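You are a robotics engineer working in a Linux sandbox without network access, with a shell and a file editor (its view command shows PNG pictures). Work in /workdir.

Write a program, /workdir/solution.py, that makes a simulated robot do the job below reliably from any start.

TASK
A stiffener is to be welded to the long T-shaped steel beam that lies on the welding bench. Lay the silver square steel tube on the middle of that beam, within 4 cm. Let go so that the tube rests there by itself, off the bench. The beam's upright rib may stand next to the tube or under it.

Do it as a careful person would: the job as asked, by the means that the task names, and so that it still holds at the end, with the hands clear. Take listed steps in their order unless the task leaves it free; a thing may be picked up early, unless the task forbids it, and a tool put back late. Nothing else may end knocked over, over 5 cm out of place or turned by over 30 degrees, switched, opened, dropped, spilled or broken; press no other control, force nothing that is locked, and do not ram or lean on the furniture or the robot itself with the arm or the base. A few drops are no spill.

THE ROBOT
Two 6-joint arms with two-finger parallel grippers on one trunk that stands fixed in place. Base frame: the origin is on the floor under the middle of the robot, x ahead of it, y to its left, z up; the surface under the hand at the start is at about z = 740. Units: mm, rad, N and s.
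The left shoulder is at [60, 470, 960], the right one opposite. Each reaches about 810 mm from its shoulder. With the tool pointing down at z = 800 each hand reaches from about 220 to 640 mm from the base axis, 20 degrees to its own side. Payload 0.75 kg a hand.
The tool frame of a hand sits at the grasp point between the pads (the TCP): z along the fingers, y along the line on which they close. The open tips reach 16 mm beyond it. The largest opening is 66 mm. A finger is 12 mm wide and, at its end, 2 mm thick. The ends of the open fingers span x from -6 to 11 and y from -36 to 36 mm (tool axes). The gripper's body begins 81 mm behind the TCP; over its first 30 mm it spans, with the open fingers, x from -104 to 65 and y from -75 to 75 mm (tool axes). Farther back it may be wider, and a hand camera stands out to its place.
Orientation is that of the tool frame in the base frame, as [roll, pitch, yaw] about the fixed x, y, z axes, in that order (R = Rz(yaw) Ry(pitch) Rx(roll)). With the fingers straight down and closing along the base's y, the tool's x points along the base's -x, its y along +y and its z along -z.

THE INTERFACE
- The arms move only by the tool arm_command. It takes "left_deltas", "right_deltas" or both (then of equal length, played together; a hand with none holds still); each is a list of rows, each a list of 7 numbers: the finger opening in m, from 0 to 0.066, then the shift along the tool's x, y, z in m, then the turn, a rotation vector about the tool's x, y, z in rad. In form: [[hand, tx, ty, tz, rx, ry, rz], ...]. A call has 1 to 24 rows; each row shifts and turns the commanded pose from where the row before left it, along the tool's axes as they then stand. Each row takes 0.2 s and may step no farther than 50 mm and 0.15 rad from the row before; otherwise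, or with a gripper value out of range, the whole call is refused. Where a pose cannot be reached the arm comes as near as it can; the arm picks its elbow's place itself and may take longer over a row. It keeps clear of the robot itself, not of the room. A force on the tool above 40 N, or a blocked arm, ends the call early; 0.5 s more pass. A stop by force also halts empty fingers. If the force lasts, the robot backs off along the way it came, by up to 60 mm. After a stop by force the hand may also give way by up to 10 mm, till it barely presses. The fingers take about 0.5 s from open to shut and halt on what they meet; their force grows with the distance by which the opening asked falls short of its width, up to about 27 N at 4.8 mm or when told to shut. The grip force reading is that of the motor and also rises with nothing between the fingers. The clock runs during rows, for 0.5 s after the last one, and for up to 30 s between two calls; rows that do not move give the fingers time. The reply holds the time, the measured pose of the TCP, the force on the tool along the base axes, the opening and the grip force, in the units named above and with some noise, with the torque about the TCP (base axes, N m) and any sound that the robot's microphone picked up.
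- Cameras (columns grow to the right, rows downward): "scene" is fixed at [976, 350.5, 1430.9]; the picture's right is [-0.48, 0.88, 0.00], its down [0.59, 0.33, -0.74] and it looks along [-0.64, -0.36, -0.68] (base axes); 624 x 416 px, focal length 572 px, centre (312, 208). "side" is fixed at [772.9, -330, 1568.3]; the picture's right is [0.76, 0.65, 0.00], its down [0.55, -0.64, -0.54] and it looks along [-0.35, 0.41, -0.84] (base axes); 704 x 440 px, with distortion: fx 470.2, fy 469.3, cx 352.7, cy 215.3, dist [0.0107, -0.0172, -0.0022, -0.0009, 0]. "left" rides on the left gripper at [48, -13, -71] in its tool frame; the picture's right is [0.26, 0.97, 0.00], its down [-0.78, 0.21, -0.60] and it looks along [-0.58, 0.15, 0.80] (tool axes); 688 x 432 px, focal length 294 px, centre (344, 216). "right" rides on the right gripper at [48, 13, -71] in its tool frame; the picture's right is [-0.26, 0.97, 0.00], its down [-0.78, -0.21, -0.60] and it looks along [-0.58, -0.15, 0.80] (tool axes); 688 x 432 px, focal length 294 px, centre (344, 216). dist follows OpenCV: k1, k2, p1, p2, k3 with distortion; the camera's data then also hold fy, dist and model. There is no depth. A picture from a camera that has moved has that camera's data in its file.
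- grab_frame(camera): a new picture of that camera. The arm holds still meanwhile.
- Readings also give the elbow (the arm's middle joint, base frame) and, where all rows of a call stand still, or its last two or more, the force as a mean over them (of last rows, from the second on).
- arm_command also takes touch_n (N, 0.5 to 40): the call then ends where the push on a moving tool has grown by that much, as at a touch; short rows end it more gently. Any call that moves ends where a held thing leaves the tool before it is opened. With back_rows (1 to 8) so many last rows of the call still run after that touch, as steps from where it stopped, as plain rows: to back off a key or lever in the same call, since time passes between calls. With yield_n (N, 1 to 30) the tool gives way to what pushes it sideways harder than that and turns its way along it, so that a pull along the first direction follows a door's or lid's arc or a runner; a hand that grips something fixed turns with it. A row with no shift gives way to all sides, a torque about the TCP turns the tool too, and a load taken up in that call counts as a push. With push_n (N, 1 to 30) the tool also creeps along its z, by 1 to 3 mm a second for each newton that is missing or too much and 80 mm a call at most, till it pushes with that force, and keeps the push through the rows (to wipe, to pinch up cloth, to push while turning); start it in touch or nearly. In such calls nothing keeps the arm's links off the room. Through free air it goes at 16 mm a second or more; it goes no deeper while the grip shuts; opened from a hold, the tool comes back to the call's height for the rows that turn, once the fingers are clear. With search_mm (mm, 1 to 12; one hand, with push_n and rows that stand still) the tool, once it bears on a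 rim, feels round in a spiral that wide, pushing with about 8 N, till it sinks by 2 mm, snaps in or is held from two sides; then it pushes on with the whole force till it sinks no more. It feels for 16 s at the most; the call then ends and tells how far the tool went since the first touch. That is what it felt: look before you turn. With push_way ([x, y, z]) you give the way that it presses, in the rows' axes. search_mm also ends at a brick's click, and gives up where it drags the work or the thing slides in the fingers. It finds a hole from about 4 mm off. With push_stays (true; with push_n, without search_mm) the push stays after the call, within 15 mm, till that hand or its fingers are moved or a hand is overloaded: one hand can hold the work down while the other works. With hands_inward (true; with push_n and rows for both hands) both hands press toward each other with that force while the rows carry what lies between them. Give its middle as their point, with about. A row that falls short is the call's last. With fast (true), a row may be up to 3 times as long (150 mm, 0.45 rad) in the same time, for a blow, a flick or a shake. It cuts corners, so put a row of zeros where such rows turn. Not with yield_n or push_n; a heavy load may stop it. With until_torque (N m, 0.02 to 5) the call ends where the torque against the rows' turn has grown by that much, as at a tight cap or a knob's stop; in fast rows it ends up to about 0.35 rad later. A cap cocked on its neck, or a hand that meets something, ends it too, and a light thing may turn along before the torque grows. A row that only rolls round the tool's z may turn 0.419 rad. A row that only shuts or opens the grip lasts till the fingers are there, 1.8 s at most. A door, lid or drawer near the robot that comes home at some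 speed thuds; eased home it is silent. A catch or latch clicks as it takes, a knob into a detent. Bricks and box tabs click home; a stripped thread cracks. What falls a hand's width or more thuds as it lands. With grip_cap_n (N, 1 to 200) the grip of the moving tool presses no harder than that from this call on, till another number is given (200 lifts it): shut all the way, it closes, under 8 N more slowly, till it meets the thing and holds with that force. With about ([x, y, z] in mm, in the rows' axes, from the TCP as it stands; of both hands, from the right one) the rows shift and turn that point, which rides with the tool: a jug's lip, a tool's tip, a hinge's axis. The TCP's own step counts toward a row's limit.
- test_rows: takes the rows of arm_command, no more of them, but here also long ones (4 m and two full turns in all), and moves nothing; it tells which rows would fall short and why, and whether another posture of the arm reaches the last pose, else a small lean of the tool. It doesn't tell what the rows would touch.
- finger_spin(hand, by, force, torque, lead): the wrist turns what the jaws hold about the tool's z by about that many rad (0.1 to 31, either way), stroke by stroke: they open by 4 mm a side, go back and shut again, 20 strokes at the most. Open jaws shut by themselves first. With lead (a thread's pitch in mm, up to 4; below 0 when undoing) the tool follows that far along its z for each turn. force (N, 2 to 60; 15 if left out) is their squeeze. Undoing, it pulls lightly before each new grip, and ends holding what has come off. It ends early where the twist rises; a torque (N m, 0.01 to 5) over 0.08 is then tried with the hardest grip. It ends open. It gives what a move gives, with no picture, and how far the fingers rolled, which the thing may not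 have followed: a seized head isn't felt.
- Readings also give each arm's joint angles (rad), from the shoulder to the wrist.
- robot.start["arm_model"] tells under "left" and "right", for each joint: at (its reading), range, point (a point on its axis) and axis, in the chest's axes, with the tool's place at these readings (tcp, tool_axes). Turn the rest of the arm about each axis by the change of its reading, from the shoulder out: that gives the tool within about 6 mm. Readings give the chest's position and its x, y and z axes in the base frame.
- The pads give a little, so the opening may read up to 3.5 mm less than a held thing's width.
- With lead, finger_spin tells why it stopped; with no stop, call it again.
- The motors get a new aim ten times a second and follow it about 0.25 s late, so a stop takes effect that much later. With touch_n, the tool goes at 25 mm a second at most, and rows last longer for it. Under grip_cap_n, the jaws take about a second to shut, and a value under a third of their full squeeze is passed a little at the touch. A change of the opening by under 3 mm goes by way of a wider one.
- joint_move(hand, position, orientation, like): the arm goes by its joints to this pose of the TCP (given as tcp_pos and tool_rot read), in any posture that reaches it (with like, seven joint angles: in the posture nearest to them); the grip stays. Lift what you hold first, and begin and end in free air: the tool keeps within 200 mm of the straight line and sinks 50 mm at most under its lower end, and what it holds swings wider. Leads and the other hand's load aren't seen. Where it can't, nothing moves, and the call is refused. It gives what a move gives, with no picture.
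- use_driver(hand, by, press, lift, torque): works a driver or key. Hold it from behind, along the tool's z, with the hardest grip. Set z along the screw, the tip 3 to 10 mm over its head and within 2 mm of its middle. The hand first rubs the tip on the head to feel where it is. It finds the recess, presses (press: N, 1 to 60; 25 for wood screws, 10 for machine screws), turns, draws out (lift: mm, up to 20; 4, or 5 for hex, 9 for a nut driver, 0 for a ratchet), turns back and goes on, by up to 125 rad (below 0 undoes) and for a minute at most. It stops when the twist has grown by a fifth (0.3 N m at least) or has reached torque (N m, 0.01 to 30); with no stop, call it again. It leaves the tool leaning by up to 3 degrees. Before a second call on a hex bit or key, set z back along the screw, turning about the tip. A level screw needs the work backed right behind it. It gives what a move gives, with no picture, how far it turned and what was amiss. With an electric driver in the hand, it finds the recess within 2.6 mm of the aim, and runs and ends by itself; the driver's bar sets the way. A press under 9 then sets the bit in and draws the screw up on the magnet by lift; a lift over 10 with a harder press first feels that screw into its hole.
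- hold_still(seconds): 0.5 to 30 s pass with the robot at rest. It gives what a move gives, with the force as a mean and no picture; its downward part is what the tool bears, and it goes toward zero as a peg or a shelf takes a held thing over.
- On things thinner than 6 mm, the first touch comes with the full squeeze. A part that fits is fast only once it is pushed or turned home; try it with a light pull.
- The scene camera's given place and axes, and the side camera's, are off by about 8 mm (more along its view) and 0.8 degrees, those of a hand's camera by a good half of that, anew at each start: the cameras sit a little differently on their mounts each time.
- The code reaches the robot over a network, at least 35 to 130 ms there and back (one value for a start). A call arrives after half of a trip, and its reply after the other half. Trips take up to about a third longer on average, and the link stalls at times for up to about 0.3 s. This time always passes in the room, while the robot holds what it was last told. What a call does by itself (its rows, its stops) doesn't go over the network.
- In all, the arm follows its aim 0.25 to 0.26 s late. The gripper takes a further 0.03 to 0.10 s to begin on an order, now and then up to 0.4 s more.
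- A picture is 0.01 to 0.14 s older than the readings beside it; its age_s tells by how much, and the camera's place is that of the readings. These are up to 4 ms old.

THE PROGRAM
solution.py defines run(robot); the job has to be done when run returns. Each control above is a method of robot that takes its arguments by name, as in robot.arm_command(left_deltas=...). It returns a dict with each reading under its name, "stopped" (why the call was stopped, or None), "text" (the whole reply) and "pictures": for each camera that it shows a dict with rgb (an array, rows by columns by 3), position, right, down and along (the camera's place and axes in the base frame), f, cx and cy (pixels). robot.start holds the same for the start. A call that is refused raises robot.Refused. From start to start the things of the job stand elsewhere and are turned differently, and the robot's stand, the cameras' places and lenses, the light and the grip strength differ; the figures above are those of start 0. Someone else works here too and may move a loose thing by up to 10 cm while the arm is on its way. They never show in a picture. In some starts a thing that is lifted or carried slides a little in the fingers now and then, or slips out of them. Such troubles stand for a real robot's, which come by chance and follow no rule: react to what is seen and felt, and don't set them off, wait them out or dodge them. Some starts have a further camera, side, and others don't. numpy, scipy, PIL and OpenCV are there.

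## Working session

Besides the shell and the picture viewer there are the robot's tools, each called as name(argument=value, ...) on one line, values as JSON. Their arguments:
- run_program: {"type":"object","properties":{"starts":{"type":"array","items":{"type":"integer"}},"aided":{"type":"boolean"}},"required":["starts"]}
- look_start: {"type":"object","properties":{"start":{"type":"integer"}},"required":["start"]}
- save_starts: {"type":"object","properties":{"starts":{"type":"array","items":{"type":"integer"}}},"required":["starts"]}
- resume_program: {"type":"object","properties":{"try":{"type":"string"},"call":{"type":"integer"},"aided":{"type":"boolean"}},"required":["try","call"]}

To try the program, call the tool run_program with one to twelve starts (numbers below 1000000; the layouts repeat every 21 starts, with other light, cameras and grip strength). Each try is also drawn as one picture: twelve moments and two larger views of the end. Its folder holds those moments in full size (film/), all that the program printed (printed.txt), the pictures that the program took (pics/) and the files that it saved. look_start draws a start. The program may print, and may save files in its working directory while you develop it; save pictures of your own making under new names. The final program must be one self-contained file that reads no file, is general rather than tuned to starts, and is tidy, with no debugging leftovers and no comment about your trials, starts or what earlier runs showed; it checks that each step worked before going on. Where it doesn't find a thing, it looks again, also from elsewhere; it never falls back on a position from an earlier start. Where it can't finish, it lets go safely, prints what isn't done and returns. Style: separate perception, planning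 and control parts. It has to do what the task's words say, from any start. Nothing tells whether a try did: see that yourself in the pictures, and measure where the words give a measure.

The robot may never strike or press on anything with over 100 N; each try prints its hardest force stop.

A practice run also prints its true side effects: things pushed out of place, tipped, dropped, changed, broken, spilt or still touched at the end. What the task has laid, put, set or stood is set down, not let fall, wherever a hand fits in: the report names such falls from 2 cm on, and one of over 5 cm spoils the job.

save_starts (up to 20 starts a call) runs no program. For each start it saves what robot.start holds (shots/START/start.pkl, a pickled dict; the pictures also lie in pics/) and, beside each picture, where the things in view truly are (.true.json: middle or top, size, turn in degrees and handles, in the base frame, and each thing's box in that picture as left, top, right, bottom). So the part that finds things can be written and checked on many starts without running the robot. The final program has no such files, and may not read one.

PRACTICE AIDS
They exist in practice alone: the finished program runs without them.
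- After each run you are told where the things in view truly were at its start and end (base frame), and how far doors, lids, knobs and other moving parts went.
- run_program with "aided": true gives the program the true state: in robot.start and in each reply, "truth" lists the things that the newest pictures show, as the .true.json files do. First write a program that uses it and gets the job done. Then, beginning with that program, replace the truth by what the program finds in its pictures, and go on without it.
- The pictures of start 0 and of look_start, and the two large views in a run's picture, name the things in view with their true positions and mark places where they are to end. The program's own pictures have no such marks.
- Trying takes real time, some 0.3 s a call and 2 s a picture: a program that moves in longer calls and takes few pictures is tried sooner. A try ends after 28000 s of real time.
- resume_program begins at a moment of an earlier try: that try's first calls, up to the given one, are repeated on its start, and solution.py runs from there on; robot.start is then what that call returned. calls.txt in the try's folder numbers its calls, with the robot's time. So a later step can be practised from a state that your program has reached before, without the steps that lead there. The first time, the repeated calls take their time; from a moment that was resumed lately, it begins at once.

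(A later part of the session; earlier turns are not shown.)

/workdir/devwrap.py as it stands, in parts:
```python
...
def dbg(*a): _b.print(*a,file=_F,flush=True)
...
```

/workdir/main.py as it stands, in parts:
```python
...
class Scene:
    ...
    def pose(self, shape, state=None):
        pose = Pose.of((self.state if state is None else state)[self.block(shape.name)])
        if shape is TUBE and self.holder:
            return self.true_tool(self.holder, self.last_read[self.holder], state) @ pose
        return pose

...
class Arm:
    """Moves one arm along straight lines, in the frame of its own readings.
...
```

```bash
cd /workdir && sed -n 860,1300p main.py
```

```text
        return np.linspace(joints[:-1], joints[1:], 12).reshape(-1, 4)

    def inverse(self, pose, angles):
        """Joint angles for a pose, starting from the given ones; None if there are none near them."""
        for _ in range(40):
            tool, jacobian = self.forward(angles)
            error = np.r_[pose.p - tool.p, rotvec_of(pose.R @ tool.R.T)]
            step = np.linalg.lstsq(jacobian, error, rcond=None)[0]
            if np.abs(step).max() < 1e-6:
                return angles if np.abs(error).max() < 1e-2 else None
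            angles = angles + step * min(1.0, 0.25 / np.abs(step).max())
            angles[self.ELBOW] = max(angles[self.ELBOW], 0.1)
        return None

    def reaches(self, pose, least_bend=0.35):
        angles = self.inverse(pose, self.home)
        return (angles is not None and angles[self.ELBOW] > least_bend
                and (angles > self.limits[:, 0] + 0.05).all() and (angles < self.limits[:, 1] - 0.05).all())


# ------------------------------------------------------------------ control

class Setback(Exception):
    """A step did not work; the job goes on from a fresh look."""


class Arm:
    """Moves one arm along straight lines, in the frame of its own readings.

    Each joint trails its command by a load-dependent sag plus friction against its motion. The rows lead by
    both, and the sag is measured anew after each free move.
    """

    FRICTION = np.array([2.0, 23.0, 8.0, 1.0, 5.0, 1.5]) * 1e-3
    COMPLIANCE = 4e-6  # rad per N mm
    MAX_ROWS, MAX_SHIFT, MAX_TURN = 24, 48.0, 0.14

    def __init__(self, robot, hand):
        self.robot, self.hand, self.model = robot, hand, ArmModel(robot.start, hand)
        self._read(robot.start)
        self.command, self.sag, self.asked_opening = self.angles.copy(), np.zeros(6), FULL_OPENING

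    def _read(self, reply):
        self.pose = Pose(reply[self.hand + "_tcp_pos"], from_rpy(reply[self.hand + "_tool_rot"]))
        self.opening, self.stopped = reply[self.hand + "_gripper_width"], reply.get("stopped")
        rough = np.array(reply[self.hand + "_joint angles"])[self.model.joints]
        exact = self.model.inverse(self.pose, rough)
        self.angles = rough if exact is None else exact

    def _send(self, steps):
        rows = [[self.asked_opening / 1000, *map(float, step)] for step in steps]
        for first in range(0, len(rows), self.MAX_ROWS):
            self._read(self.robot.arm_command(**{self.hand + "_deltas": rows[first:first + self.MAX_ROWS]}))
            if self.stopped:
                self.command = self.angles + (0 if "measured" in self.stopped else self.sag)
                return

    def _joint_path(self, path, pace):
        angles, here = [self.angles], self.pose
        for there in path:
            swing = rotvec_of(here.R.T @ there.R)
            count = int(np.ceil(max(np.linalg.norm(there.p - here.p) / pace, np.linalg.norm(swing) / 0.1, 1)))
            for share in np.arange(1, count + 1) / count:
                pose = Pose(here.p + share * (there.p - here.p), here.R @ turn(share * swing))
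                angles.append(self.model.inverse(pose, angles[-1]))
                if angles[-1] is None:
                    raise Setback(f"the {self.hand} arm cannot reach {np.round(pose.p)}")
            here = there
        return angles

    def _steps(self, first, last):
        """Rows that take the commanded pose from one set of joint angles to another."""
        whole = self.model.forward(first)[0].inverse() @ self.model.forward(last)[0]
        count = int(max(np.linalg.norm(whole.p) / self.MAX_SHIFT, np.linalg.norm(rotvec_of(whole.R)) / self.MAX_TURN)) + 1
        poses = [self.model.forward(angles)[0] for angles in np.linspace(first, last, count + 1)]
        moves = [a.inverse() @ b for a, b in zip(poses, poses[1:])]
        return [np.r_[move.p / 1000, rotvec_of(move.R)] for move in moves]

    def move(self, *path, pace=30.0, free=True):
        """Goes through the poses at pace mm a row; free says that nothing is touched at the end."""
        angles, steps, direction = self._joint_path(path, pace), [], np.zeros(6)
        for before, after in zip(angles, angles[1:]):
            moving = np.abs(after - before) > 7e-4
            direction = np.where(moving, np.sign(after - before), direction)
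            command = np.where(moving, after + self.sag + self.FRICTION * direction, self.command + after - before)
            steps += self._steps(self.command, command)
            self.command = command
        self._send(steps)
        if free and self.stopped:
            self.sag = 0.6 * self.sag  # too much lead reads as a force
        elif free:
            sag = np.clip(self.command - self.angles - self.FRICTION * direction, -0.09, 0.09)
            self.sag = np.where(direction != 0, sag, self.sag)
        return self.pose.p - path[-1].p

    def relax(self):
        """Stops pressing: friction then holds the joints where they are."""
        steps, self.command = self._steps(self.command, self.angles + self.sag), self.angles + self.sag
        self._send(steps)

    def expect_load(self, weight):
        self.sag = self.sag + self.COMPLIANCE * weight * self.model.forward(self.angles)[1][2]

    def set_opening(self, opening):
        self.asked_opening = opening
        self._send([np.zeros(6)])
        return self.opening


class Job:
    """The sequence: look, pick, carry low, set down on the flange, push against the rib, check."""

    ATTEMPTS = 9

    def __init__(self, robot):
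        self.robot, self.scene = robot, Scene(robot.start)
        self.arms = {hand: Arm(robot, hand) for hand in HANDS}
        self.fixed_cameras = [name for name in robot.start["pictures"] if name not in HANDS]
        self.arm, self.lean, self.parked = None, LEANS[0], set()

    # looking

    def picture(self, name, reply=None):
        data = (reply or self.robot.grab_frame(camera=name))["pictures"][name]
        return Picture(name, data, np.vstack([arm.model.balls(arm.angles) for arm in self.arms.values()]))

    def hand_picture(self):
        return self.picture(self.arm.hand)

    def fixed_pictures(self):
        return [self.picture(name) for name in self.fixed_cameras]

    def layout(self):
        return Layout(self.scene.pose(TUBE), self.scene.pose(BEAM), self.arm.model.shoulder)

    def search(self, pictures):
        """Finds the parts that are not known, with the arms out of the way and from above if need be."""
        if self.scene.find_missing(pictures):
            return
        for arm in self.arms.values():
            self.park(arm)
        fixed = self.fixed_pictures()
        if self.scene.find_missing(fixed):
            return
        for hand, arm in self.arms.items():
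            for viewpoint in search_poses(arm.model):
                self.parked.discard(hand)
                arm.move(viewpoint)
                if self.scene.find_missing([self.picture(hand)] + fixed):
                    return
            self.park(arm)
        raise Setback("not found: " + ", ".join(s.name for s in (TUBE, BEAM) if s not in self.scene.known))

    def survey(self, pictures=None):
        """Ends with the working hand high over the tube, and both parts borne out by its camera."""
        for _ in range(4):
            if len(self.scene.known) < 2:
                self.search(pictures or self.fixed_pictures())
            self.take_position()
            fixed, close = self.fixed_pictures(), self.hand_picture()
            states = [self.scene.track(picture, (BEAM,), may_be_hidden=True) for picture in fixed]
            if set(states + [self.scene.track(close, (TUBE, BEAM))]) == {STILL}:
                return
            pictures = [close] + fixed
        raise Setback("the hand camera does not bear out the tube and the beam")

    def expect_still(self, *shapes):
        if self.scene.track(self.hand_picture(), shapes) != STILL:
            raise Setback("the tube or the beam is not where it was")

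    # moving

    def park(self, arm):
        if arm.hand not in self.parked:
            arm.move(*parking_path(arm.model, arm.pose))
            self.parked.add(arm.hand)

    def take_position(self):
        models = {hand: arm.model for hand, arm in self.arms.items()}
        choice = choose_hand(models, self.scene.pose(TUBE), self.scene.pose(BEAM), self.arm and self.arm.hand)
        if choice is None:
            self.scene.doubt(TUBE)
            raise Setback("the tube or the beam's middle is out of reach")
        hand, self.lean = choice
        for arm in self.arms.values():
            if arm.hand != hand:
                self.park(arm)
        self.arm = self.arms[hand]
        self.parked.discard(hand)
        self.go(overview_of(self.layout().tube, self.lean), within=(15.0, 20.0))

    def tool(self):
        return self.scene.true_tool(self.arm.hand, self.arm.pose)

    def move(self, *path, pace, free=True):
        """One move through true tool poses. Returns by how much the hand missed the last."""
        miss = self.arm.move(*[self.scene.reading_for(self.arm.hand, pose) for pose in path], pace=pace, free=free)
        self.scene.note_move(self.arm.hand, self.arm.pose)
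        if not free:
            self.scene.note_contact(self.arm.hand)
        if self.scene.holder and not self.holds_tube():
            raise Setback("the tube has slipped out of the fingers")
        return miss

    def go(self, *path, within=(2.5, 4.0), pace=30.0):
        """A move in free air, repeated till the hand is within these mm (across, up) of the last pose."""
        for _ in range(3):
            miss = self.move(*path, pace=pace)
            if np.linalg.norm(miss[:2]) < within[0] and abs(miss[2]) < within[1]:
                return
            path = path[-1:]
        if np.linalg.norm(miss) > 2 * max(within) + 2:
            raise Setback(f"the hand stays {np.linalg.norm(miss):.0f} mm off its aim")

    def come_down(self, pose):
        """In two stages, so that no joint reverses on the last stretch and its lag is known."""
        self.move(pose.shifted(UP * 10.0), pace=8.0)
        return self.move(pose, pace=4.0)

    def rise(self, height):
        self.go(self.tool().shifted(UP * height), within=(8.0, 10.0), pace=8.0)

    def holds_tube(self):
        return TUBE_SIDE - 5 < self.arm.opening < TUBE_SIDE + 4

    def holding(self, tube):
        """The tool pose that brings the held tube to this pose."""
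        return tube @ self.scene.grip().inverse()

    def line_up(self, aim, across):
        """Hovers at aim() and corrects by the hand camera till the fingers are in line."""
        for attempt in range(4):
            self.go(aim(), within=(4.0, 6.0) if attempt == 0 else (across, 6.0))
            self.expect_still(TUBE, BEAM)
            miss = aim().inverse()(self.tool().p)
            if abs(miss[1]) < across and np.linalg.norm(miss) < 9.0:
                return

    # steps

    def pick(self):
        opening = self.layout().pick_opening()
        if abs(self.arm.opening - opening) > 1.5:
            self.arm.set_opening(opening)
        room = (opening - TUBE_SIDE) / 2
        for _ in range(3):
            self.line_up(lambda: tool_at(self.layout().tube, self.lean, HOVER), max(1.5, room / 3))
            self.come_down(tool_at(self.layout().tube, self.lean))
            self.expect_still(TUBE)
            miss = self.layout().tube.inverse()(self.tool().p) - [0, 0, TUBE_SIDE / 2 - GRIP_DEPTH]
            if (np.abs(miss) < [7.0, max(3.0, room / 2), 4.5]).all():
                break
            self.rise(HOVER - miss[2])
        else:
            raise Setback("the fingers do not get down beside the tube")
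        self.arm.set_opening(0.0)
        if not self.holds_tube():
            self.arm.set_opening(opening)
            self.scene.disturb(TUBE)
            raise Setback("the fingers did not close on the tube")
        self.scene.take(self.arm.hand)
        self.arm.expect_load(TUBE_WEIGHT)

    def check_load(self, also_from_afar=False):
        """Looks at the held tube and the beam. Returns whether both are as they were."""
        picture = self.hand_picture()
        states = [self.scene.track(picture, (TUBE, BEAM))]
        if TUBE not in self.scene.known:
            raise Setback("the tube does not show in the fingers")
        if also_from_afar or states != [STILL]:
            fixed = self.fixed_pictures()
            if BEAM in self.scene.known:
                states += [self.scene.track(other, (BEAM,), may_be_hidden=True) for other in fixed]
            elif not self.scene.find_missing(fixed + [picture]):
                raise Setback("the beam is not to be found")
        return all(state == STILL for state in states)

    def check_grip(self):
        tcp = self.scene.grip().inverse().p
        if TUBE_SIDE / 2 - tcp[2] + FINGER_TIP < 7.0 or abs(tcp[0]) > 30.0:
            raise Setback("the tube is poorly held")

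    def carry(self):
        """Brings the tube low over the bench to just above its place on the flange."""
        layout = self.layout()
        lifted = layout.place(layout.out, CARRY_CLEARANCE, layout.along, layout.skew)
        self.go(self.holding(lifted), within=(8.0, 5.0), pace=8.0)
        self.check_load()
        for _ in range(4):
            self.check_grip()
            self.go(*map(self.holding, self.layout().carry_path()), within=(6.0, 4.0), pace=15.0)
            if self.check_load(also_from_afar=True) and self.move_over_flange():
                return
        raise Setback("the tube does not line up with the beam")

    def move_over_flange(self):
        for _ in range(4):
            self.go(self.holding(self.layout().place(TOUCH_DOWN, CARRY_CLEARANCE)), within=(4.0, 5.0), pace=10.0)
            still, layout = self.check_load(), self.layout()
            if still and abs(layout.out - TOUCH_DOWN) < 4.0 and abs(layout.along) < 7.0 and abs(layout.skew) < 2 * DEG:
                return True
            if abs(layout.along) > 25.0 or layout.out > BESIDE:
                break
        return False

    def lower_onto(self, resting):
        """Lowers the held tube till what is under it stops the hand. Returns how far above resting that is."""
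        for press in (7.0, 12.0, 18.0):
            miss = self.move(self.holding(resting.shifted(-UP * press)), pace=4.0, free=False)
            if miss[2] > 0.5 * press:
                break
        return miss[2] - press

    def open_and_rise(self, on_flange=False):
        """Opens just enough and draws the fingers out. They follow their taper toward the rib as they rise, so
        that the inner one cannot drag the tube off the flange."""
        self.arm.expect_load(-TUBE_WEIGHT)
        self.arm.relax()
        self.arm.set_opening(self.arm.opening + 3.7)
        self.scene.release(on_flange)
        drawn = self.tool().shifted(20.0 * (UP - RELEASE_SLANT * self.layout().outward))
        self.go(drawn, drawn.shifted(UP * (HOVER - 20.0)), within=(8.0, 10.0), pace=4.0)

    def set_down(self):
        """Touches down on the flange's edge, slides in till the flange bears the tube's middle, and lets go."""
        if abs(self.lower_onto(self.layout().place(TOUCH_DOWN))) > 9.0:
            raise Setback("the tube does not come to rest at the height of the flange")
        for further in (0.0, 2.0):
            self.move(self.holding(self.layout().place(SET_DOWN - further)), pace=3.0, free=False)
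            self.scene.disturb(BEAM)
            if not self.check_load():
                raise Setback("the beam has moved from under the tube")
            layout = self.layout()
            if layout.out < BEAM_WIDTH / 2:
                self.lower_onto(layout.place(layout.out, along=layout.along))
                self.open_and_rise(on_flange=True)
                return
        raise Setback("the tube's middle does not get over the flange")

    def push(self):
        """Pushes the tube on the flange to its place with one fingertip, too gently to shift the beam."""
        def ready(height=0.0):
            return self.layout().pusher(self.lean, *self.layout().stroke()[0], height)

        step = self.layout().next_step()
        if self.arm.opening < FULL_OPENING - 2:
            self.arm.set_opening(FULL_OPENING)
        self.line_up(lambda: ready(HOVER), 5.0)
        layout = self.layout()
        if layout.next_step() != step or not layout.poses_needed(self.lean):
            raise Setback("from close by, the tube is not where it seemed to be")
        if np.abs(self.come_down(ready())).max() > 6.0:
            raise Setback("the fingertip does not get down beside the tube")
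        end = layout.pusher(self.lean, *layout.stroke()[1])
        self.move(end, pace=3.0, free=False)
        clear = end.shifted(15.0 * unit(ready().p - end.p))
        self.scene.assume_on_flange(layout.place(SEATED, along=0.0 if step == SHIFT else layout.along))
        self.move(clear, pace=5.0)
        self.rise(HOVER)

    def let_go(self):
        """Sets down whatever is held right where it is, and raises the hand."""
        if self.arm is None:
            return
        if self.scene.holder:
            if self.holds_tube():
                tube = self.scene.pose(TUBE)
                height = TUBE.rest_z + PLATE * self.scene.overlaps_beam(tube)
                with contextlib.suppress(Setback):
                    self.lower_onto(level([*tube.p[:2], height], tube.R[:, 0]))
            if self.holds_tube():
                self.open_and_rise()
            else:
                self.scene.release()
        shortfall = BENCH_Z + BEAM_HEIGHT + HOVER + 10.0 - self.tool().p[2]
        if shortfall > 0:
            self.rise(shortfall)
        if self.arm.opening < FULL_OPENING - 2:
            self.arm.set_opening(FULL_OPENING)

    def work(self):
        """Returns None when the job is done, else what is amiss."""
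        pictures = [self.picture(name, self.robot.start) for name in self.robot.start["pictures"]]
        for picture in pictures:
            if picture.name in HANDS:
                self.scene.calibrate(picture, self.arms[picture.name].pose, self.arms[picture.name].opening)
        amiss = "the tube is not against the rib at the beam's middle"
        for attempt in range(self.ATTEMPTS + 1):
            try:
                self.survey(pictures if attempt == 0 else None)
                if self.layout().next_step() == DONE:
                    return None
                if attempt == self.ATTEMPTS:
                    break
                if self.layout().next_step() == PICK:
                    self.pick()
                    self.carry()
                    self.set_down()
                self.push()
            except (Setback, self.robot.Refused) as setback:
                amiss = str(setback)
                print("Setback:", amiss)
                with contextlib.suppress(Setback, self.robot.Refused):
                    self.let_go()
        return amiss


def run(robot):
    job = Job(robot)
    amiss = job.work()
    if amiss:
        print("Not done: the tube is not known to rest on the beam's middle;", amiss)
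    else:
        layout = job.layout()
        print(f"Done: the tube rests on the flange, {layout.out:.0f} mm beside the rib's middle "
              f"and {abs(layout.along):.0f} mm along from the beam's middle.")
```

```bash
cd /workdir && ls runs | tail -30; cat devwrap.py; cat x_rec.py; cat rp.py; cat rel.py; sed -n 1,80p runs/016_start11/out.txt
```

```text
014_start44
014_start45
014_start46
014_start47
014_start48
014_start49
015_start104
015_start107
015_start43
015_start45
015_start47
015_start49
015_start50
015_start51
015_start52
015_start53
015_start54
015_start55
016_start0
016_start11
016_start13
016_start18
016_start2
016_start3
016_start4
016_start5
016_start6
016_start7
016_start8
016_start9


# ---- dev wrapper
import pickle as _pk, builtins as _b, time as _t
np.set_printoptions(suppress=True,precision=1,linewidth=220)
_F=open('out.txt','w');_LOG=[];_T={}
def dbg(*a): _b.print(*a,file=_F,flush=True)
def print(*a): dbg('PRINT',*a);_b.print(*a)
_J=[None]
def _truth():
    if 'box tube' not in _T: return ''
    t,b=_T['box tube'],_T['tee beam'];return f"T {t['centre']} {t['yaw']} {t['tilt']} B {b['centre'][:2]} {b['yaw']}".replace('.0','')
_send=Arm._send
def _s(self,steps):
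    r=self.robot
    _send(self,steps)
    if self.stopped: dbg('   STOP',self.stopped)
Arm._send=_s
_rd=Arm._read
def _r(self,reply):
    _rd(self,reply);self.reply=reply
    for t in reply.get('truth',[]): _T[t['name']]=t
Arm._read=_r
_mv=Arm.move
def _m(self,*p,**k):
    miss=_mv(self,*p,**k);f=sys._getframe(1);n=[]
    while f and f.f_code.co_name!='work' and len(n)<4: n.append(f.f_code.co_name);f=f.f_back
    dbg(f"  {self.reply['time']:5.1f} {self.hand[0]} {'<'.join(x for x in n if x not in('move','go','_am2')):28s}",p[-1].p,'miss',miss,'F',np.round(self.reply[self.hand+'_ft_force']),'w',self.opening,_truth());return miss
Arm.move=_m
_so=Arm.set_opening
def _o(self,o):
    w=_so(self,o);dbg(f"  {self.reply['time']:5.1f} opening {o:.0f} -> {w}");return w
Arm.set_opening=_o
import sys
_ft=Scene._fit;_M=[]
def _f(self,picture,shapes,extra=0.0):
    fit,seen=_ft(self,picture,shapes,extra);_M.append(f"{fit.merit:.1f}["+' '.join(f"{s.name[0]}{fit.support[fit.numbers//100==i].mean() if (fit.numbers//100==i).any() else 0:.2f}/{(fit.numbers//100==i).sum()}" for i,s in enumerate(shapes))+']');return fit,seen
Scene._fit=_f
def _lay(self):
    if len(self.known)<2: return ''
    L=Layout(self.pose(TUBE),self.pose(BEAM),np.array([60,470,960.]));return f'along {L.along:.1f} out {L.out:.1f} skew {L.skew/DEG:.1f} z {L.tube.p[2]:.1f} roll {(self.pose(TUBE).six()[3]/DEG+45)%90-45:.0f}'+(f' grip {self.grip().inverse().p} {self.grip().six()[4]/DEG:.1f}' if self.holder else '')
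_tr=Scene.track
def _k(self,picture,*a,**k):
    _M.clear();r=_tr(self,picture,*a,**k);dbg('   track',picture.name,r,*_M,_lay(self));return r
Scene.track=_k
_fm=Scene.find_missing
def _g(self,pictures):
    _M.clear();r=_fm(self,pictures);dbg('   find',[p.name for p in pictures],r,*_M,_lay(self));return r
Scene.find_missing=_g
_ch=choose_hand
def choose_hand(*a):
    r=_ch(*a);dbg('   hand',r and (r[0],round(r[1]/DEG)));return r

# test: records the top-level calls of Scene for offline replay
import io as _io
_R=[];_depth=[0]
_pi=Picture.__init__
def _pin(self,name,data,balls):
    _pi(self,name,data,balls);d=dict(data);d['rgb']=cv2.imencode('.png',np.ascontiguousarray(data['rgb']))[1];self.raw=('picture',name,d,balls)
Picture.__init__=_pin
def _enc(a):
    if isinstance(a,Picture): return a.raw
    if isinstance(a,Shape): return ('shape',a.name)
    if isinstance(a,Pose): return ('pose',a.p.copy(),a.R.copy())
    if isinstance(a,(list,tuple)): return ('list',[_enc(x) for x in a])
    return ('value',a)
def _wrap(name):
    f=getattr(Scene,name)
    def g(self,*a,**k):
        if _depth[0]==0:
            fr=sys._getframe(1);n=[]
            while fr and fr.f_code.co_name!='run': n.append(fr.f_code.co_name);fr=fr.f_back
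            _R.append((name,[_enc(x) for x in a],{q:_enc(v) for q,v in k.items()},n,copy.deepcopy(_T)))
        _depth[0]+=1
        try: return f(self,*a,**k)
        finally: _depth[0]-=1
    setattr(Scene,name,g)
for _n in ('calibrate','find_missing','track','note_move','note_contact','take','release','disturb','assume_on_flange','doubt'): _wrap(_n)
_A=[];_am=Arm.move
def _am2(self,*p,**k):
    before=self.angles.copy(),self.command.copy(),self.sag.copy();_C.clear();miss=_am(self,*p,**k)
    _A.append(dict(hand=self.hand,before=before,angles=self.angles.copy(),command=self.command.copy(),sent=list(_C),F=self.reply[self.hand+'_ft_force'],tq=self.reply[self.hand+'_wrist_torque'],stopped=self.stopped,free=k.get('free',True),w=self.opening,miss=miss,goal=self.model.inverse(p[-1],self.angles),pace=k.get('pace',30)));return miss
Arm.move=_am2
_C=[];_st=Arm._steps
def _st2(self,a,b): _C.append(b.copy());return _st(self,a,b)
Arm._steps=_st2
_run=run
def run(robot):
    for t in robot.start.get('truth',[]): _T[t['name']]=t
    try: _run(robot)
    finally: _pk.dump(({k:v for k,v in robot.start.items() if k!='pictures'},_R),open('rec.pkl','wb'));_pk.dump(_A,open('arm.pkl','wb'))
import pickle,sys,numpy as np,cv2,importlib,copy,time
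np.set_printoptions(suppress=True,precision=1,linewidth=220)
def load(run,M):
    start,R=pickle.load(open(f'{run}/rec.pkl','rb'))
    def dec(a):
        if a[0]=='picture':
            d=dict(a[2]);d['rgb']=cv2.imdecode(d['rgb'],1);return M.Picture(a[1],d,a[3] if len(a)>3 else np.zeros((0,4)))
        if a[0]=='shape': return M.TUBE if a[1]=='tube' else M.BEAM
        if a[0]=='pose': return M.Pose(a[1],a[2])
        if a[0]=='list': return tuple(dec(x) for x in a[1])
        return a[1]
    def calls():
        for name,a,k,stack,T in R: yield name,[dec(x) for x in a],{q:dec(v) for q,v in k.items()},stack,T
    return start,calls()
import re,sys
for f in sys.argv[1:]:
    L=open(f+'/out.txt').read().split('\n');prev=None;grip=None;est=None
    for i,l in enumerate(L):
        m=re.search(r"out (\S+) skew.*grip \[\s*(\S+)\s+(\S+)\s+(\S+)\s*\] (\S+)",l)
        if m: grip=m[4],m[5];est=m[1]
        m=re.search(r"T \[(-?\d+), (-?\d+), (\d+)\] (\S+) (\S+) B \[(-?\d+), (-?\d+)\]",l)
        if not m: continue
        cur=(int(m[1]),int(m[6]),int(m[5]),int(m[3]))
        if 'open_and_rise' in l and prev and 'lower_onto<set' in pl:
            print(f[-9:],l[8],'grip',grip,'est',est,'out',prev[1]-prev[0],'->',cur[1]-cur[0],'beam',cur[1]-prev[1],'tube',cur[0]-prev[0],'tilt',prev[2],cur[2],'z',prev[3],re.search(r'miss \[.*?\]',l)[0])
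        prev=cur;pl=l
   find ['scene', 'right', 'left', 'side'] True 45.2[b0.79/269] 80.1[b0.77/485] 80.3[b0.83/433] 54.1[b0.79/322] 11.6[t0.73/80] 1.3[t0.60/24] 0.0[t0.00/0] 3.5[t0.67/39] along 100.0 out 120.7 skew 20.1 z 760.0 roll 0
   hand ('left', 14)
   23.6 r park<take_position<g<survey  [ 300. -330. 1080.] miss [-0.9 -1.   2. ] F [11.  7.  5.] w 65.9 T [340, 100, 760] -70 0 B [460, 0] -90
   26.8 l take_position<g              [293.4 234.3 964.1] miss [0.7 1.3 2.6] F [10. -9.  3.] w 65.8 T [340, 100, 760] -70 0 B [460, 0] -90
   track scene still 49.8[b0.82/275] 49.8[b0.82/275] along 100.1 out 120.7 skew 20.1 z 760.0 roll 0
   track side still 54.3[b0.78/323] 54.5[b0.78/323] along 100.4 out 120.9 skew 20.1 z 760.0 roll 0
   track left still 102.1[t0.81/110 b0.82/458] 101.7[t0.79/111 b0.82/458] 102.1[t0.81/110 b0.82/458] along 100.3 out 120.7 skew 20.0 z 760.0 roll -0
   37.0 l line_up<pick                 [343.5 103.2 811.3] miss [-1.9  3.8 -9.6] F [-9. 12.  3.] w 65.8 T [340, 100, 760] -70 0 B [460, 0] -90
   37.8 l line_up<pick                 [343.5 103.2 811.3] miss [ 1.2 -2.4  3.3] F [ 10. -12.  -5.] w 65.8 T [340, 100, 760] -70 0 B [460, 0] -90
   track left still 95.0[t0.86/109 b0.85/385] 96.6[t0.83/110 b0.86/386] 95.4[t0.85/109 b0.86/385] along 100.3 out 120.6 skew 19.9 z 760.0 roll -0
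   42.4 l come_down<pick<g             [341.2 100.6 787.5] miss [-0.1  2.1 -2.5] F [ 4. -4.  5.] w 65.8 T [340, 100, 760] -70 0 B [460, 0] -90
   43.4 l come_down<pick<g             [341.2 100.6 777.5] miss [-0.5 -0.5 -0.9] F [ 3. -3.  6.] w 65.8 T [340, 100, 760] -70 0 B [460, 0] -90
   track left still 25.5[t0.84/134] 24.1[t0.84/135] along 100.3 out 120.7 skew 19.9 z 760.0 roll -0
   46.1 opening 0 -> 39.5
   47.3 l carry<g                      [341.1 100.2 796.2] miss [-0.5  0.1  1.3] F [ -3.   2. -15.] w 39.5 T [340, 100, 781] -70 0 B [460, 0] -90
   track left still 76.8[t0.87/118 b0.83/287] 77.0[t0.88/117 b0.83/287] 76.5[t0.87/118 b0.83/287] along 100.4 out 120.4 skew 19.6 z 782.1 roll -0 grip [-0.3  0.1 18.4] 14.1
PRINT corrupt mode 5 beam [ -8. -25.] -1
   53.6 l carry<g                      [368.2 -23.3 794.6] miss [-0.5  2.5 -4.6] F [-16.  23.  -3.] w 39.5 T [367, -22, 774] -92 1 B [460, 0] -90
   54.3 l carry<g                      [368.2 -23.3 794.6] miss [-0.4 -0.8 -1.7] F [ -2.   6. -14.] w 39.5 T [367, -25, 777] -92 0 B [460, 0] -90
   track left still 66.7[t0.83/115 b0.79/272] 66.9[t0.84/116 b0.79/272] 66.8[t0.83/115 b0.80/271] along 4.2 out 92.9 skew -1.7 z 779.2 roll 2 grip [-0.5  0.1 18.4] 14.0
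   track scene moved 0.4[b0.34/132] 19.7[b0.80/119] along -19.9 out 100.3 skew -3.1 z 779.2 roll 2 grip [-0.5  0.1 18.4] 14.0
   track side still 54.1[b0.78/323] 54.3[b0.78/323] along -18.9 out 100.7 skew -3.2 z 779.2 roll 2 grip [-0.5  0.1 18.4] 14.0
   62.2 l carry<g                      [383.3  -4.7 793.1] miss [ 1.   0.3 -0.2] F [ 17. -25. -12.] w 39.5 T [385, -5, 777] -89 1 B [460, 0] -90
   track left still 48.0[t0.86/113 b0.77/189] 47.9[t0.86/115 b0.77/189] 54.0[t0.86/114 b0.80/189] along -0.4 out 80.2 skew 1.5 z 780.5 roll -2 grip [-0.6  0.1 18.4] 14.0
   track scene still 21.9[b0.81/122] 21.7[b0.80/122] along -0.4 out 80.2 skew 1.5 z 780.5 roll -2 grip [-0.6  0.1 18.4] 14.0
   track side still 54.9[b0.79/323] 55.4[b0.79/323] along -0.3 out 80.3 skew 1.5 z 780.5 roll -2 grip [-0.6  0.1 18.4] 14.0
   69.1 l move_over_flange<carry       [424.6  -4.4 791.7] miss [-0.6  0.6  0.8] F [-21.  25.  -2.] w 39.5 T [424, -4, 777] -90 1 B [460, 0] -90
   track left still 60.9[t0.76/108 b0.86/223] 63.1[t0.83/105 b0.87/224] 61.3[t0.77/108 b0.86/223] along 0.6 out 39.9 skew 0.0 z 780.9 roll 0 grip [-0.6  0.1 18.4] 13.9
   73.4 l lower_onto<set_down          [423.3  -4.2 770.8] miss [ 3.2 -2.1 11.1] F [-1.  2.  9.] w 39.5 T [426, -6, 766] -90 0 B [460, 0] -90
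   74.6 l set_down                     [431.3  -4.2 777.8] miss [-4.5 -3.2  4.2] F [-27.  28.   3.] w 39.5 T [426, -7, 766] -90 0 B [460, 0] -90
   track left still 62.5[t0.73/112 b0.87/227] 64.4[t0.81/107 b0.87/228] 62.0[t0.73/111 b0.88/227] along -3.4 out 36.9 skew -0.1 z 770.1 roll 0 grip [-0.3  0.1 18.5] 14.4
   78.8 l lower_onto<set_down          [427.3  -7.1 771. ] miss [-0.7 -0.7 10.7] F [ 7. -8.  8.] w 39.5 T [426, -8, 766] -90 0 B [460, 0] -90
   80.9 opening 43 -> 43.1
   83.5 l open_and_rise<set_down       [432.7  -9.9 818. ] miss [-6.4 -1.8  2.3] F [-5.  5. -8.] w 43.1 T [413, -10, 764] -90 20 B [461, -1] -90
   84.4 opening 66 -> 65.8
   85.8 l line_up<push                 [419.7  -5.7 828.8] miss [-1.4 -1.3  2.6] F [ 14. -21.  -4.] w 65.8 T [413, -10, 764] -90 20 B [461, -1] -90
   track left lost 50.4[t0.43/135 b0.80/263] 45.2[t0.62/95 b0.63/253] 50.6[t0.39/134 b0.82/263] 
PRINT Setback: the tube or the beam is not where it was
   find ['scene', 'side'] True 2.9[t0.80/19] 1.7[t0.54/52] along 39.9 out 25.4 skew 0.0 z 763.0 roll -14
   hand ('left', 18)
   96.2 l take_position<g              [490.  176.3 965.5] miss [ 0.5  2.3 -4. ] F [-19.  10.  -6.] w 65.8 T [413, -10, 764] -90 20 B [461, -1] -90
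   track scene still 37.2[b0.70/267] 37.9[b0.71/266] along 40.7 out 23.9 skew 0.0 z 763.0 roll -14
   track side still 44.4[b0.73/293] 44.4[b0.73/293] along 40.6 out 24.1 skew 0.0 z 763.0 roll -14
   track left moved 9.9[t0.09/76 b0.56/200] 29.4[t0.54/61 b0.65/215] 24.9[t0.34/98 b0.66/218] along 106.6 out 15.6 skew 0.2 z 762.2 roll -9
   hand ('left', 18)
  103.2 l take_position<g              [475.9 243.2 964.5] miss [ 1.  -1.1  9. ] F [20. -9.  3.] w 65.8 T [413, -10, 764] -90 20 B [461, -1] -90
   track scene still 38.0[b0.71/262] 38.5[b0.72/263] along 106.6 out 15.6 skew 0.2 z 762.2 roll -9
   track side still 46.7[b0.73/309] 46.8[b0.73/309] along 106.4 out 15.6 skew 0.2 z 762.2 roll -9
   track left still 19.4[t0.41/90 b0.57/189] 32.1[t0.50/91 b0.61/217] 24.0[t0.50/72 b0.60/209] along 110.3 out 15.8 skew -0.1 z 762.0 roll -2
  110.4 l line_up<push                 [461.3 240.  828.5] miss [-3.8  2.7 -5.8] F [-20.   6.   2.] w 65.8 T [413, -10, 764] -90 20 B [461, -1] -90
  111.2 l line_up<push                 [461.3 240.  828.5] miss [-0.8 -0.3 -1.7] F [-18.   7.  -1.] w 65.8 T [413, -10, 764] -90 20 B [461, -1] -90
   track left moved 43.5[t0.36/72 b0.76/273] 61.7[t0.57/87 b0.82/312] 56.8[t0.47/89 b0.80/297] along 84.7 out 13.8 skew 0.0 z 757.7 roll -5
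PRINT Setback: the tube or the beam is not where it was
  114.6 l rise<let_go                  [460.5 239.7 828.7] miss [ 1.2 -0.8  2.4] F [-5.  2. -9.] w 65.8 T [413, -10, 764] -90 20 B [461, -1] -90
   hand ('left', 18)
  116.2 l take_position<g              [473.4 221.7 963.3] miss [ 1.4 -1.1  3.8] F [-2.  2. -7.] w 65.8 T [413, -10, 764] -90 20 B [461, -1] -90
   track scene still 37.5[b0.72/255] 38.2[b0.73/254] along 84.7 out 13.8 skew 0.0 z 757.7 roll -5
   track side still 47.0[b0.73/309] 47.0[b0.74/309] along 84.7 out 13.8 skew 0.0 z 757.7 roll -5
   track left still 23.6[t0.51/81 b0.57/204] 26.5[t0.47/91 b0.57/226] 25.7[t0.56/61 b0.58/219] along 88.3 out 14.3 skew 0.1 z 758.0 roll -4
  123.6 l line_up<push                 [465.3 217.6 829.7] miss [-4.1  2.1 -6.1] F [-21.   7.   1.] w 65.8 T [413, -10, 764] -90 20 B [461, -1] -90
  124.3 l line_up<push                 [465.3 217.6 829.7] miss [-0.1  0.3 -1.7] F [-17.   8.   1.] w 65.8 T [413, -10, 764] -90 20 B [461, -1] -90
   track left lost 56.7[t0.46/66 b0.81/307] 55.6[t0.38/72 b0.81/304] 55.3[t0.46/66 b0.80/305] 
PRINT Setback: the tube or the beam is not where it was
   find ['scene', 'side'] True 3.0[t0.45/58] 4.1[t0.47/83] -0.2[t0.33/55] 5.2[t0.66/41] along -310.6 out 211.6 skew -2.5 z 760.0 roll 0
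   hand None
PRINT Setback: the tube or the beam's middle is out of reach
   find ['scene', 'side'] True 3.2[t0.46/58] 4.1[t0.46/83] 2.7[t0.43/59] 0.1[t0.46/82] 2.9[t0.56/39] -0.8[t0.39/60] along -13.0 out 30.8 skew -0.5 z 762.9 roll -3
   hand None
PRINT Setback: the tube or the beam's middle is out of reach
   find ['scene', 'side'] True 3.1[t0.46/58] 4.1[t0.46/83] 2.7[t0.56/41] -2.2[t0.29/60] along 35.5 out 33.3 skew -0.5 z 762.4 roll 6
   hand None
PRINT Setback: the tube or the beam's middle is out of reach
   find ['scene', 'side'] True 3.0[t0.47/58] 4.0[t0.46/83] 0.1[t0.41/23] 1.5[t0.45/28] -0.4[t0.30/55] 5.2[t0.67/41] along -310.6 out 211.5 skew -2.5 z 760.0 roll 0
   hand None
PRINT Setback: the tube or the beam's middle is out of reach
   find ['scene', 'side'] True 3.1[t0.46/58] 4.3[t0.46/83] -0.2[t0.33/23] 1.4[t0.48/27] 2.7[t0.58/39] -1.7[t0.38/61] along 11.9 out 32.4 skew 1.2 z 762.3 roll 3
   hand None
PRINT Setback: the tube or the beam's middle is out of reach
   find ['scene', 'side'] True 3.2[t0.46/58] 4.8[t0.49/83] 0.0[t0.41/23] 1.4[t0.47/27] -0.1[t0.32/55] 5.3[t0.67/41] along -310.6 out 211.5 skew -2.5 z 760.0 roll 0
   hand None
```

```bash
cd /workdir && python rel.py runs/015* runs/016*; cat arm2.py; sed -n 1,200p runs/016_start11/calls.txt | cut -c1-260 | sed -n 20,50p
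```

```text
_start104 r grip ('16.7', '10.1') est 34.8 out 34 -> 33 beam 2 tube 3 tilt 1 0 z 766 miss [0.1 0.7 0.9]
_start107 l grip ('19.', '14.8') est 37.5 out 34 -> 34 beam 2 tube 2 tilt 1 0 z 766 miss [-0.3 -0.1 -1.1]
5_start43 l grip ('16.6', '10.5') est 38.0 out 34 -> 31 beam 2 tube 5 tilt 0 0 z 766 miss [ 0.7  1.  -1.2]
5_start45 l grip ('15.8', '18.0') est 38.7 out 35 -> 30 beam 3 tube 8 tilt 0 0 z 766 miss [ 1.8 -0.4  5.9]
5_start47 r grip ('16.8', '11.5') est 36.1 out 34 -> 33 beam 3 tube 4 tilt 1 0 z 766 miss [0.7 0.5 1.6]
5_start49 l grip ('16.5', '10.9') est 38.4 out 35 -> 33 beam 2 tube 4 tilt 2 0 z 766 miss [-0.5 -0.4 -1.8]
5_start50 r grip ('16.5', '11.3') est 36.4 out 34 -> 31 beam 2 tube 5 tilt 0 0 z 766 miss [-0.3  0.5  1.1]
5_start51 l grip ('16.7', '14.0') est 36.6 out 34 -> 34 beam 3 tube 3 tilt 0 0 z 766 miss [ 0.1 -0.3 -0.7]
5_start52 l grip ('22.6', '10.0') est 35.6 out 32 -> 30 beam 1 tube 3 tilt 1 0 z 766 miss [-0.3 -0.3 -2.9]
5_start53 l grip ('17.4', '14.3') est 36.7 out 34 -> 33 beam 2 tube 3 tilt 0 0 z 766 miss [ 0.8 -1.   1.2]
5_start54 l grip ('32.6', '16.3') est 33.3 out 29 -> 33 beam 2 tube -2 tilt 0 0 z 766 miss [-0.8 -2.1 -2.6]
5_start55 l grip ('17.3', '10.4') est 36.6 out 34 -> 31 beam 2 tube 5 tilt 1 0 z 766 miss [ 2.  -1.3 -1.2]
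16_start0 l grip ('16.1', '18.7') est 38.0 out 35 -> 30 beam 3 tube 8 tilt 0 0 z 766 miss [ 1.1  0.1 -2.4]
6_start11 l grip ('18.5', '14.4') est 36.9 out 34 -> 48 beam 1 tube -13 tilt 0 20 z 766 miss [-6.4 -1.8  2.3]
6_start13 l grip ('18.5', '10.1') est 35.8 out 33 -> 32 beam 2 tube 3 tilt 1 0 z 766 miss [-0.3 -0.3 -2.8]
6_start18 r grip ('26.2', '12.6') est 35.5 out 32 -> 32 beam 1 tube 1 tilt 1 0 z 766 miss [ 0.1 -0.7  0.9]
16_start2 l grip ('15.4', '15.5') est 37.2 out 35 -> 35 beam 2 tube 2 tilt 0 0 z 766 miss [-1.2 -0.2 -2. ]
16_start3 l grip ('16.3', '14.8') est 37.5 out 36 -> 33 beam 4 tube 7 tilt 0 0 z 766 miss [ 0.4 -1.4  0.3]
16_start4 l grip ('26.5', '8.1') est 35.3 out 31 -> 34 beam 2 tube -1 tilt 0 0 z 766 miss [-2.   0.4 -3.7]
16_start5 r grip ('18.3', '10.6') est 32.9 out 33 -> 32 beam 3 tube 4 tilt 1 0 z 767 miss [-0.6  0.4  0.8]
16_start7 l grip ('18.7', '7.2') est 35.6 out 34 -> 33 beam 1 tube 2 tilt 0 0 z 766 miss [-0.4 -0.6  0.5]
16_start8 r grip ('16.9', '10.1') est 36.2 out 34 -> 32 beam 2 tube 4 tilt 1 0 z 766 miss [-0.1  1.9  2.1]
16_start9 l grip ('19.', '15.0') est 35.5 out 33 -> 31 beam 3 tube 5 tilt 0 0 z 766 miss [-0.1 -0.6  0. ]
import pickle,glob,sys,numpy as np,main as M
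np.set_printoptions(suppress=True,precision=0,linewidth=220)
for d in sys.argv[1:]:
    A=pickle.load(open(d+'/arm.pkl','rb'));print(d)
    for a in A:
        b,c,s=a['before'];k=[1,2,4]
        print(a['hand'][0],'F' if a['free'] else 'c','H' if a['w']<41 else ' ','S' if a['stopped'] else ' ',f"pace {a['pace']:2.0f}",' '.join(f"| want {(a['goal']-b)[j]*1e3:5.0f} err {(a['angles']-a['goal'])[j]*1e3:4.0f} lag {(a['command']-a['angles'])[j]*1e3:4.0f} sag {s[j]*1e3:4.0f}" for j in k),a['miss'],np.round(np.linalg.norm(a['F'])))
20 62.2 s arm_command
21 62.3 s grab_frame
22 64.7 s grab_frame
23 65.4 s grab_frame
24 69.1 s arm_command
25 69.2 s grab_frame
26 73.4 s arm_command
27 74.6 s arm_command
28 74.6 s grab_frame
29 78.8 s arm_command
30 79.6 s arm_command
31 80.9 s arm_command
32 83.5 s arm_command
33 84.4 s arm_command
34 85.8 s arm_command
35 85.8 s grab_frame
36 88.6 s grab_frame
37 89.4 s grab_frame
38 96.2 s arm_command
39 96.2 s grab_frame
40 96.9 s grab_frame
41 97.7 s grab_frame
42 103.2 s arm_command
43 103.2 s grab_frame
44 104.0 s grab_frame
45 104.7 s grab_frame
46 110.4 s arm_command
47 111.2 s arm_command
48 111.2 s grab_frame
49 114.6 s arm_command
50 116.2 s arm_command
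```

```bash
cd /workdir; cat mk.sh; cat x_drop.py x_shift.py x_move.py
```

```text
#!/bin/bash
# mk.sh dev [extra]: solution.py = main.py + logging wrapper ; mk.sh final: solution.py = main.py
cd /workdir; if [ "$1" = final ]; then cp main.py solution.py; else cat main.py devwrap.py $2 > solution.py; fi; python -c "import ast;ast.parse(open('solution.py').read())"

# test: the tube is let fall at some moment of the carry, unknown to the program
_key=int(0)
_go=Job.go;_cnt=[0,False]
def _g2(self,*p,**k):
    if self.scene.holder and not _cnt[1]:
        _cnt[0]+=1
        mode=int(self.robot.start['left_tcp_pos'][0]*10)%4
        if _cnt[0]==(2 if mode==0 else 3):
            _cnt[1]=True
            if mode==0: _go(self,p[1],**k)
            else: _go(self,self.holding(self.layout().place([0,42,47,55][mode],CARRY_CLEARANCE)),**k)
            print('drop mode',mode);self.arm.set_opening(50.0);self.arm.set_opening(0.0)
    return _go(self,*p,**k)
Job.go=_g2

# test: the first set-down goes 45 mm off lengthwise (sign by start time parity of the tube y)
_pl=Layout.place;_cur=[0.0]
def _p(self,out,lift=0.0,along=0.0,skew=0.0): return _pl(self,out,lift,along,skew)
_li=Layout.__init__
def _i(self,tube,beam,shoulder): _li(self,tube,beam.shifted(np.array([0,_cur[0],0])),shoulder)
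Layout.__init__=_i
_pk_=Job.pick
def _pick(self):
    _cur[0]=OFFS[int(self.robot.start['left_tcp_pos'][0]*10)%len(OFFS)];dbg('OFFSET',_cur[0]);print('offset',_cur[0]);_pk_(self)
Job.pick=_pick
_sd=Job.set_down
def _set(self):
    try:_sd(self)
    finally:_cur[0]=0.0
Job.set_down=_set
OFFS=[45,-45,-25,80]

# test: the estimate of a part is corrupted, which to the program is the same as that part having been moved
_X={}
def _corrupt(self,shape,lateral_only_away=False):
    g=_X['rng'];a=g.uniform(0,2*np.pi);d=g.uniform(30,100)*np.array([np.cos(a),np.sin(a)])
    if lateral_only_away: d[0]=-abs(d[0])*0.3
    if shape is TUBE and d[0]>30: d[0]=30
    if shape is BEAM and d[0]<-30: d[0]=-30
    yaw=g.uniform(-15,15)*DEG*(1 if shape is TUBE else 0.3)
    b=self.scene.block(shape.name).start;self.scene.state[b:b+2]+=d;self.scene.state[b+5]+=yaw
    _X['done']=True;print('corrupt mode',_X['mode'],shape.name,d.round(),round(yaw/DEG))
_init=Job.__init__
def _i(self,robot):
    _init(self,robot);key=int(abs(robot.start['left_tcp_pos'][0]*10+robot.start['right_tcp_pos'][1]*100))
    _X.update(rng=np.random.default_rng(key),mode=key%6,done=False,skip=0)
Job.__init__=_i
def _hook(name,modes,before=True):
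    f=getattr(Job,name)
    def g(self,*a,**k):
        if not _X['done'] and _X['mode'] in modes:
            _corrupt(self,modes[_X['mode']],_X['mode']==5)
            if _X['mode']==2: _X['skip']=1
        return f(self,*a,**k)
    setattr(Job,name,g)
_hook('take_position',{0:TUBE,3:BEAM});_hook('pick',{1:TUBE,2:TUBE});_hook('carry',{4:BEAM})
_cl=Job.check_load
def _c(self,*a,**k):
    r=_cl(self,*a,**k)
    if not _X['done'] and _X['mode']==5: _corrupt(self,BEAM,True)
    return r
Job.check_load=_c
_es=Job.expect_still
def _e(self,*s):
    if _X['skip']:
        if len(s)==2: return
        _X['skip']=0
    return _es(self,*s)
Job.expect_still=_e
```

```bash
cd /workdir && cat > x_text.py <<'EOF'

# test: logs joint lags and the reply's text for each call
_s0=Arm._send
def _s1(self,steps):
    _s0(self,steps)
    t=self.reply['text'].replace('\n',' | ')
    import re
    t=re.sub(r'(left|right)_[a-z_ ]+: (\[[^\]]*\]|[-\d.]+)','',t);t=re.sub(r'chest \w+: \[.*?\]+','',t);t=re.sub(r'(\| *)+','|',t)
    dbg('        p',self.pose.p,'lag',np.round((self.command-self.angles)*1e3),'sag',np.round(self.sag*1e3),'F',np.round(self.reply[self.hand+'_ft_force']),len(steps),t[:200])
Arm._send=_s1
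EOF
cat x_move.py x_text.py > /tmp/e.py; ./mk.sh dev /tmp/e.py
```

```text
(no output)
```

run_program(starts=[11], aided=true)

```text
start 11: the program ran to its end; ended at 87 s after 48 calls; force stops 1, the hardest at 40 N; side effects: none; picture: runs/017_start11/film.png
truly, at the start (base frame, mm): box tube middle [340.0, 100.0, 760.0], turned -70.0 degrees; tee beam middle [460.0, 0.0, 763.0], turned -90.0 degrees; wire brush middle [550.0, -229.0, 754.0], turned 94.0 degrees; gas nozzle middle [608.0, 281.0, 756.0], turned 50.0 degrees; torch trigger middle [576.0, 450.0, 756.0], turned to -0.0 degrees (shut 0.0, open 11.0); welding torch middle [574.0, 445.0, 756.0], turned 50.0 degrees; bright steel plate middle [600.0, 40.0, 743.0], turned -90.0 degrees; chipping hammer middle [732.0, 255.0, 753.0], turned 88.0 degrees; dark steel plate middle [651.0, 40.0, 743.0], turned -90.0 degrees; thick steel plate middle [700.0, -260.0, 745.0], turned -93.0 degrees
truly, at the end (base frame, mm): box tube middle [439.0, -17.0, 766.0], turned -90.0 degrees; tee beam middle [462.0, -1.0, 763.0], turned -90.0 degrees; bright steel plate middle [600.0, 40.0, 743.0], turned -90.0 degrees; gas nozzle middle [608.0, 281.0, 756.0], turned 50.0 degrees; dark steel plate middle [651.0, 40.0, 743.0], turned -90.0 degrees; chipping hammer middle [732.0, 255.0, 753.0], turned 88.0 degrees; wire brush middle [550.0, -229.0, 754.0], turned 94.0 degrees; torch trigger middle [576.0, 450.0, 756.0], turned to -0.0 degrees (shut 0.0, open 11.0); welding torch middle [574.0, 445.0, 756.0], turned 50.0 degrees
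truly, parts that move: torch trigger turns from 0 (shut) to 11 (open) degrees: -0 at the start, -0 to -0 on the way, -0 at the end; right bench drawer slides from 0 (shut) to 360 (open) mm: 0 at the start, 0 to 0 on the way, 0 at the end
corrupt mode 5 beam [ -8. -25.] -1
Done: the tube rests on the flange, 23 mm beside the rib's middle and 10 mm along from the beam's middle.
```

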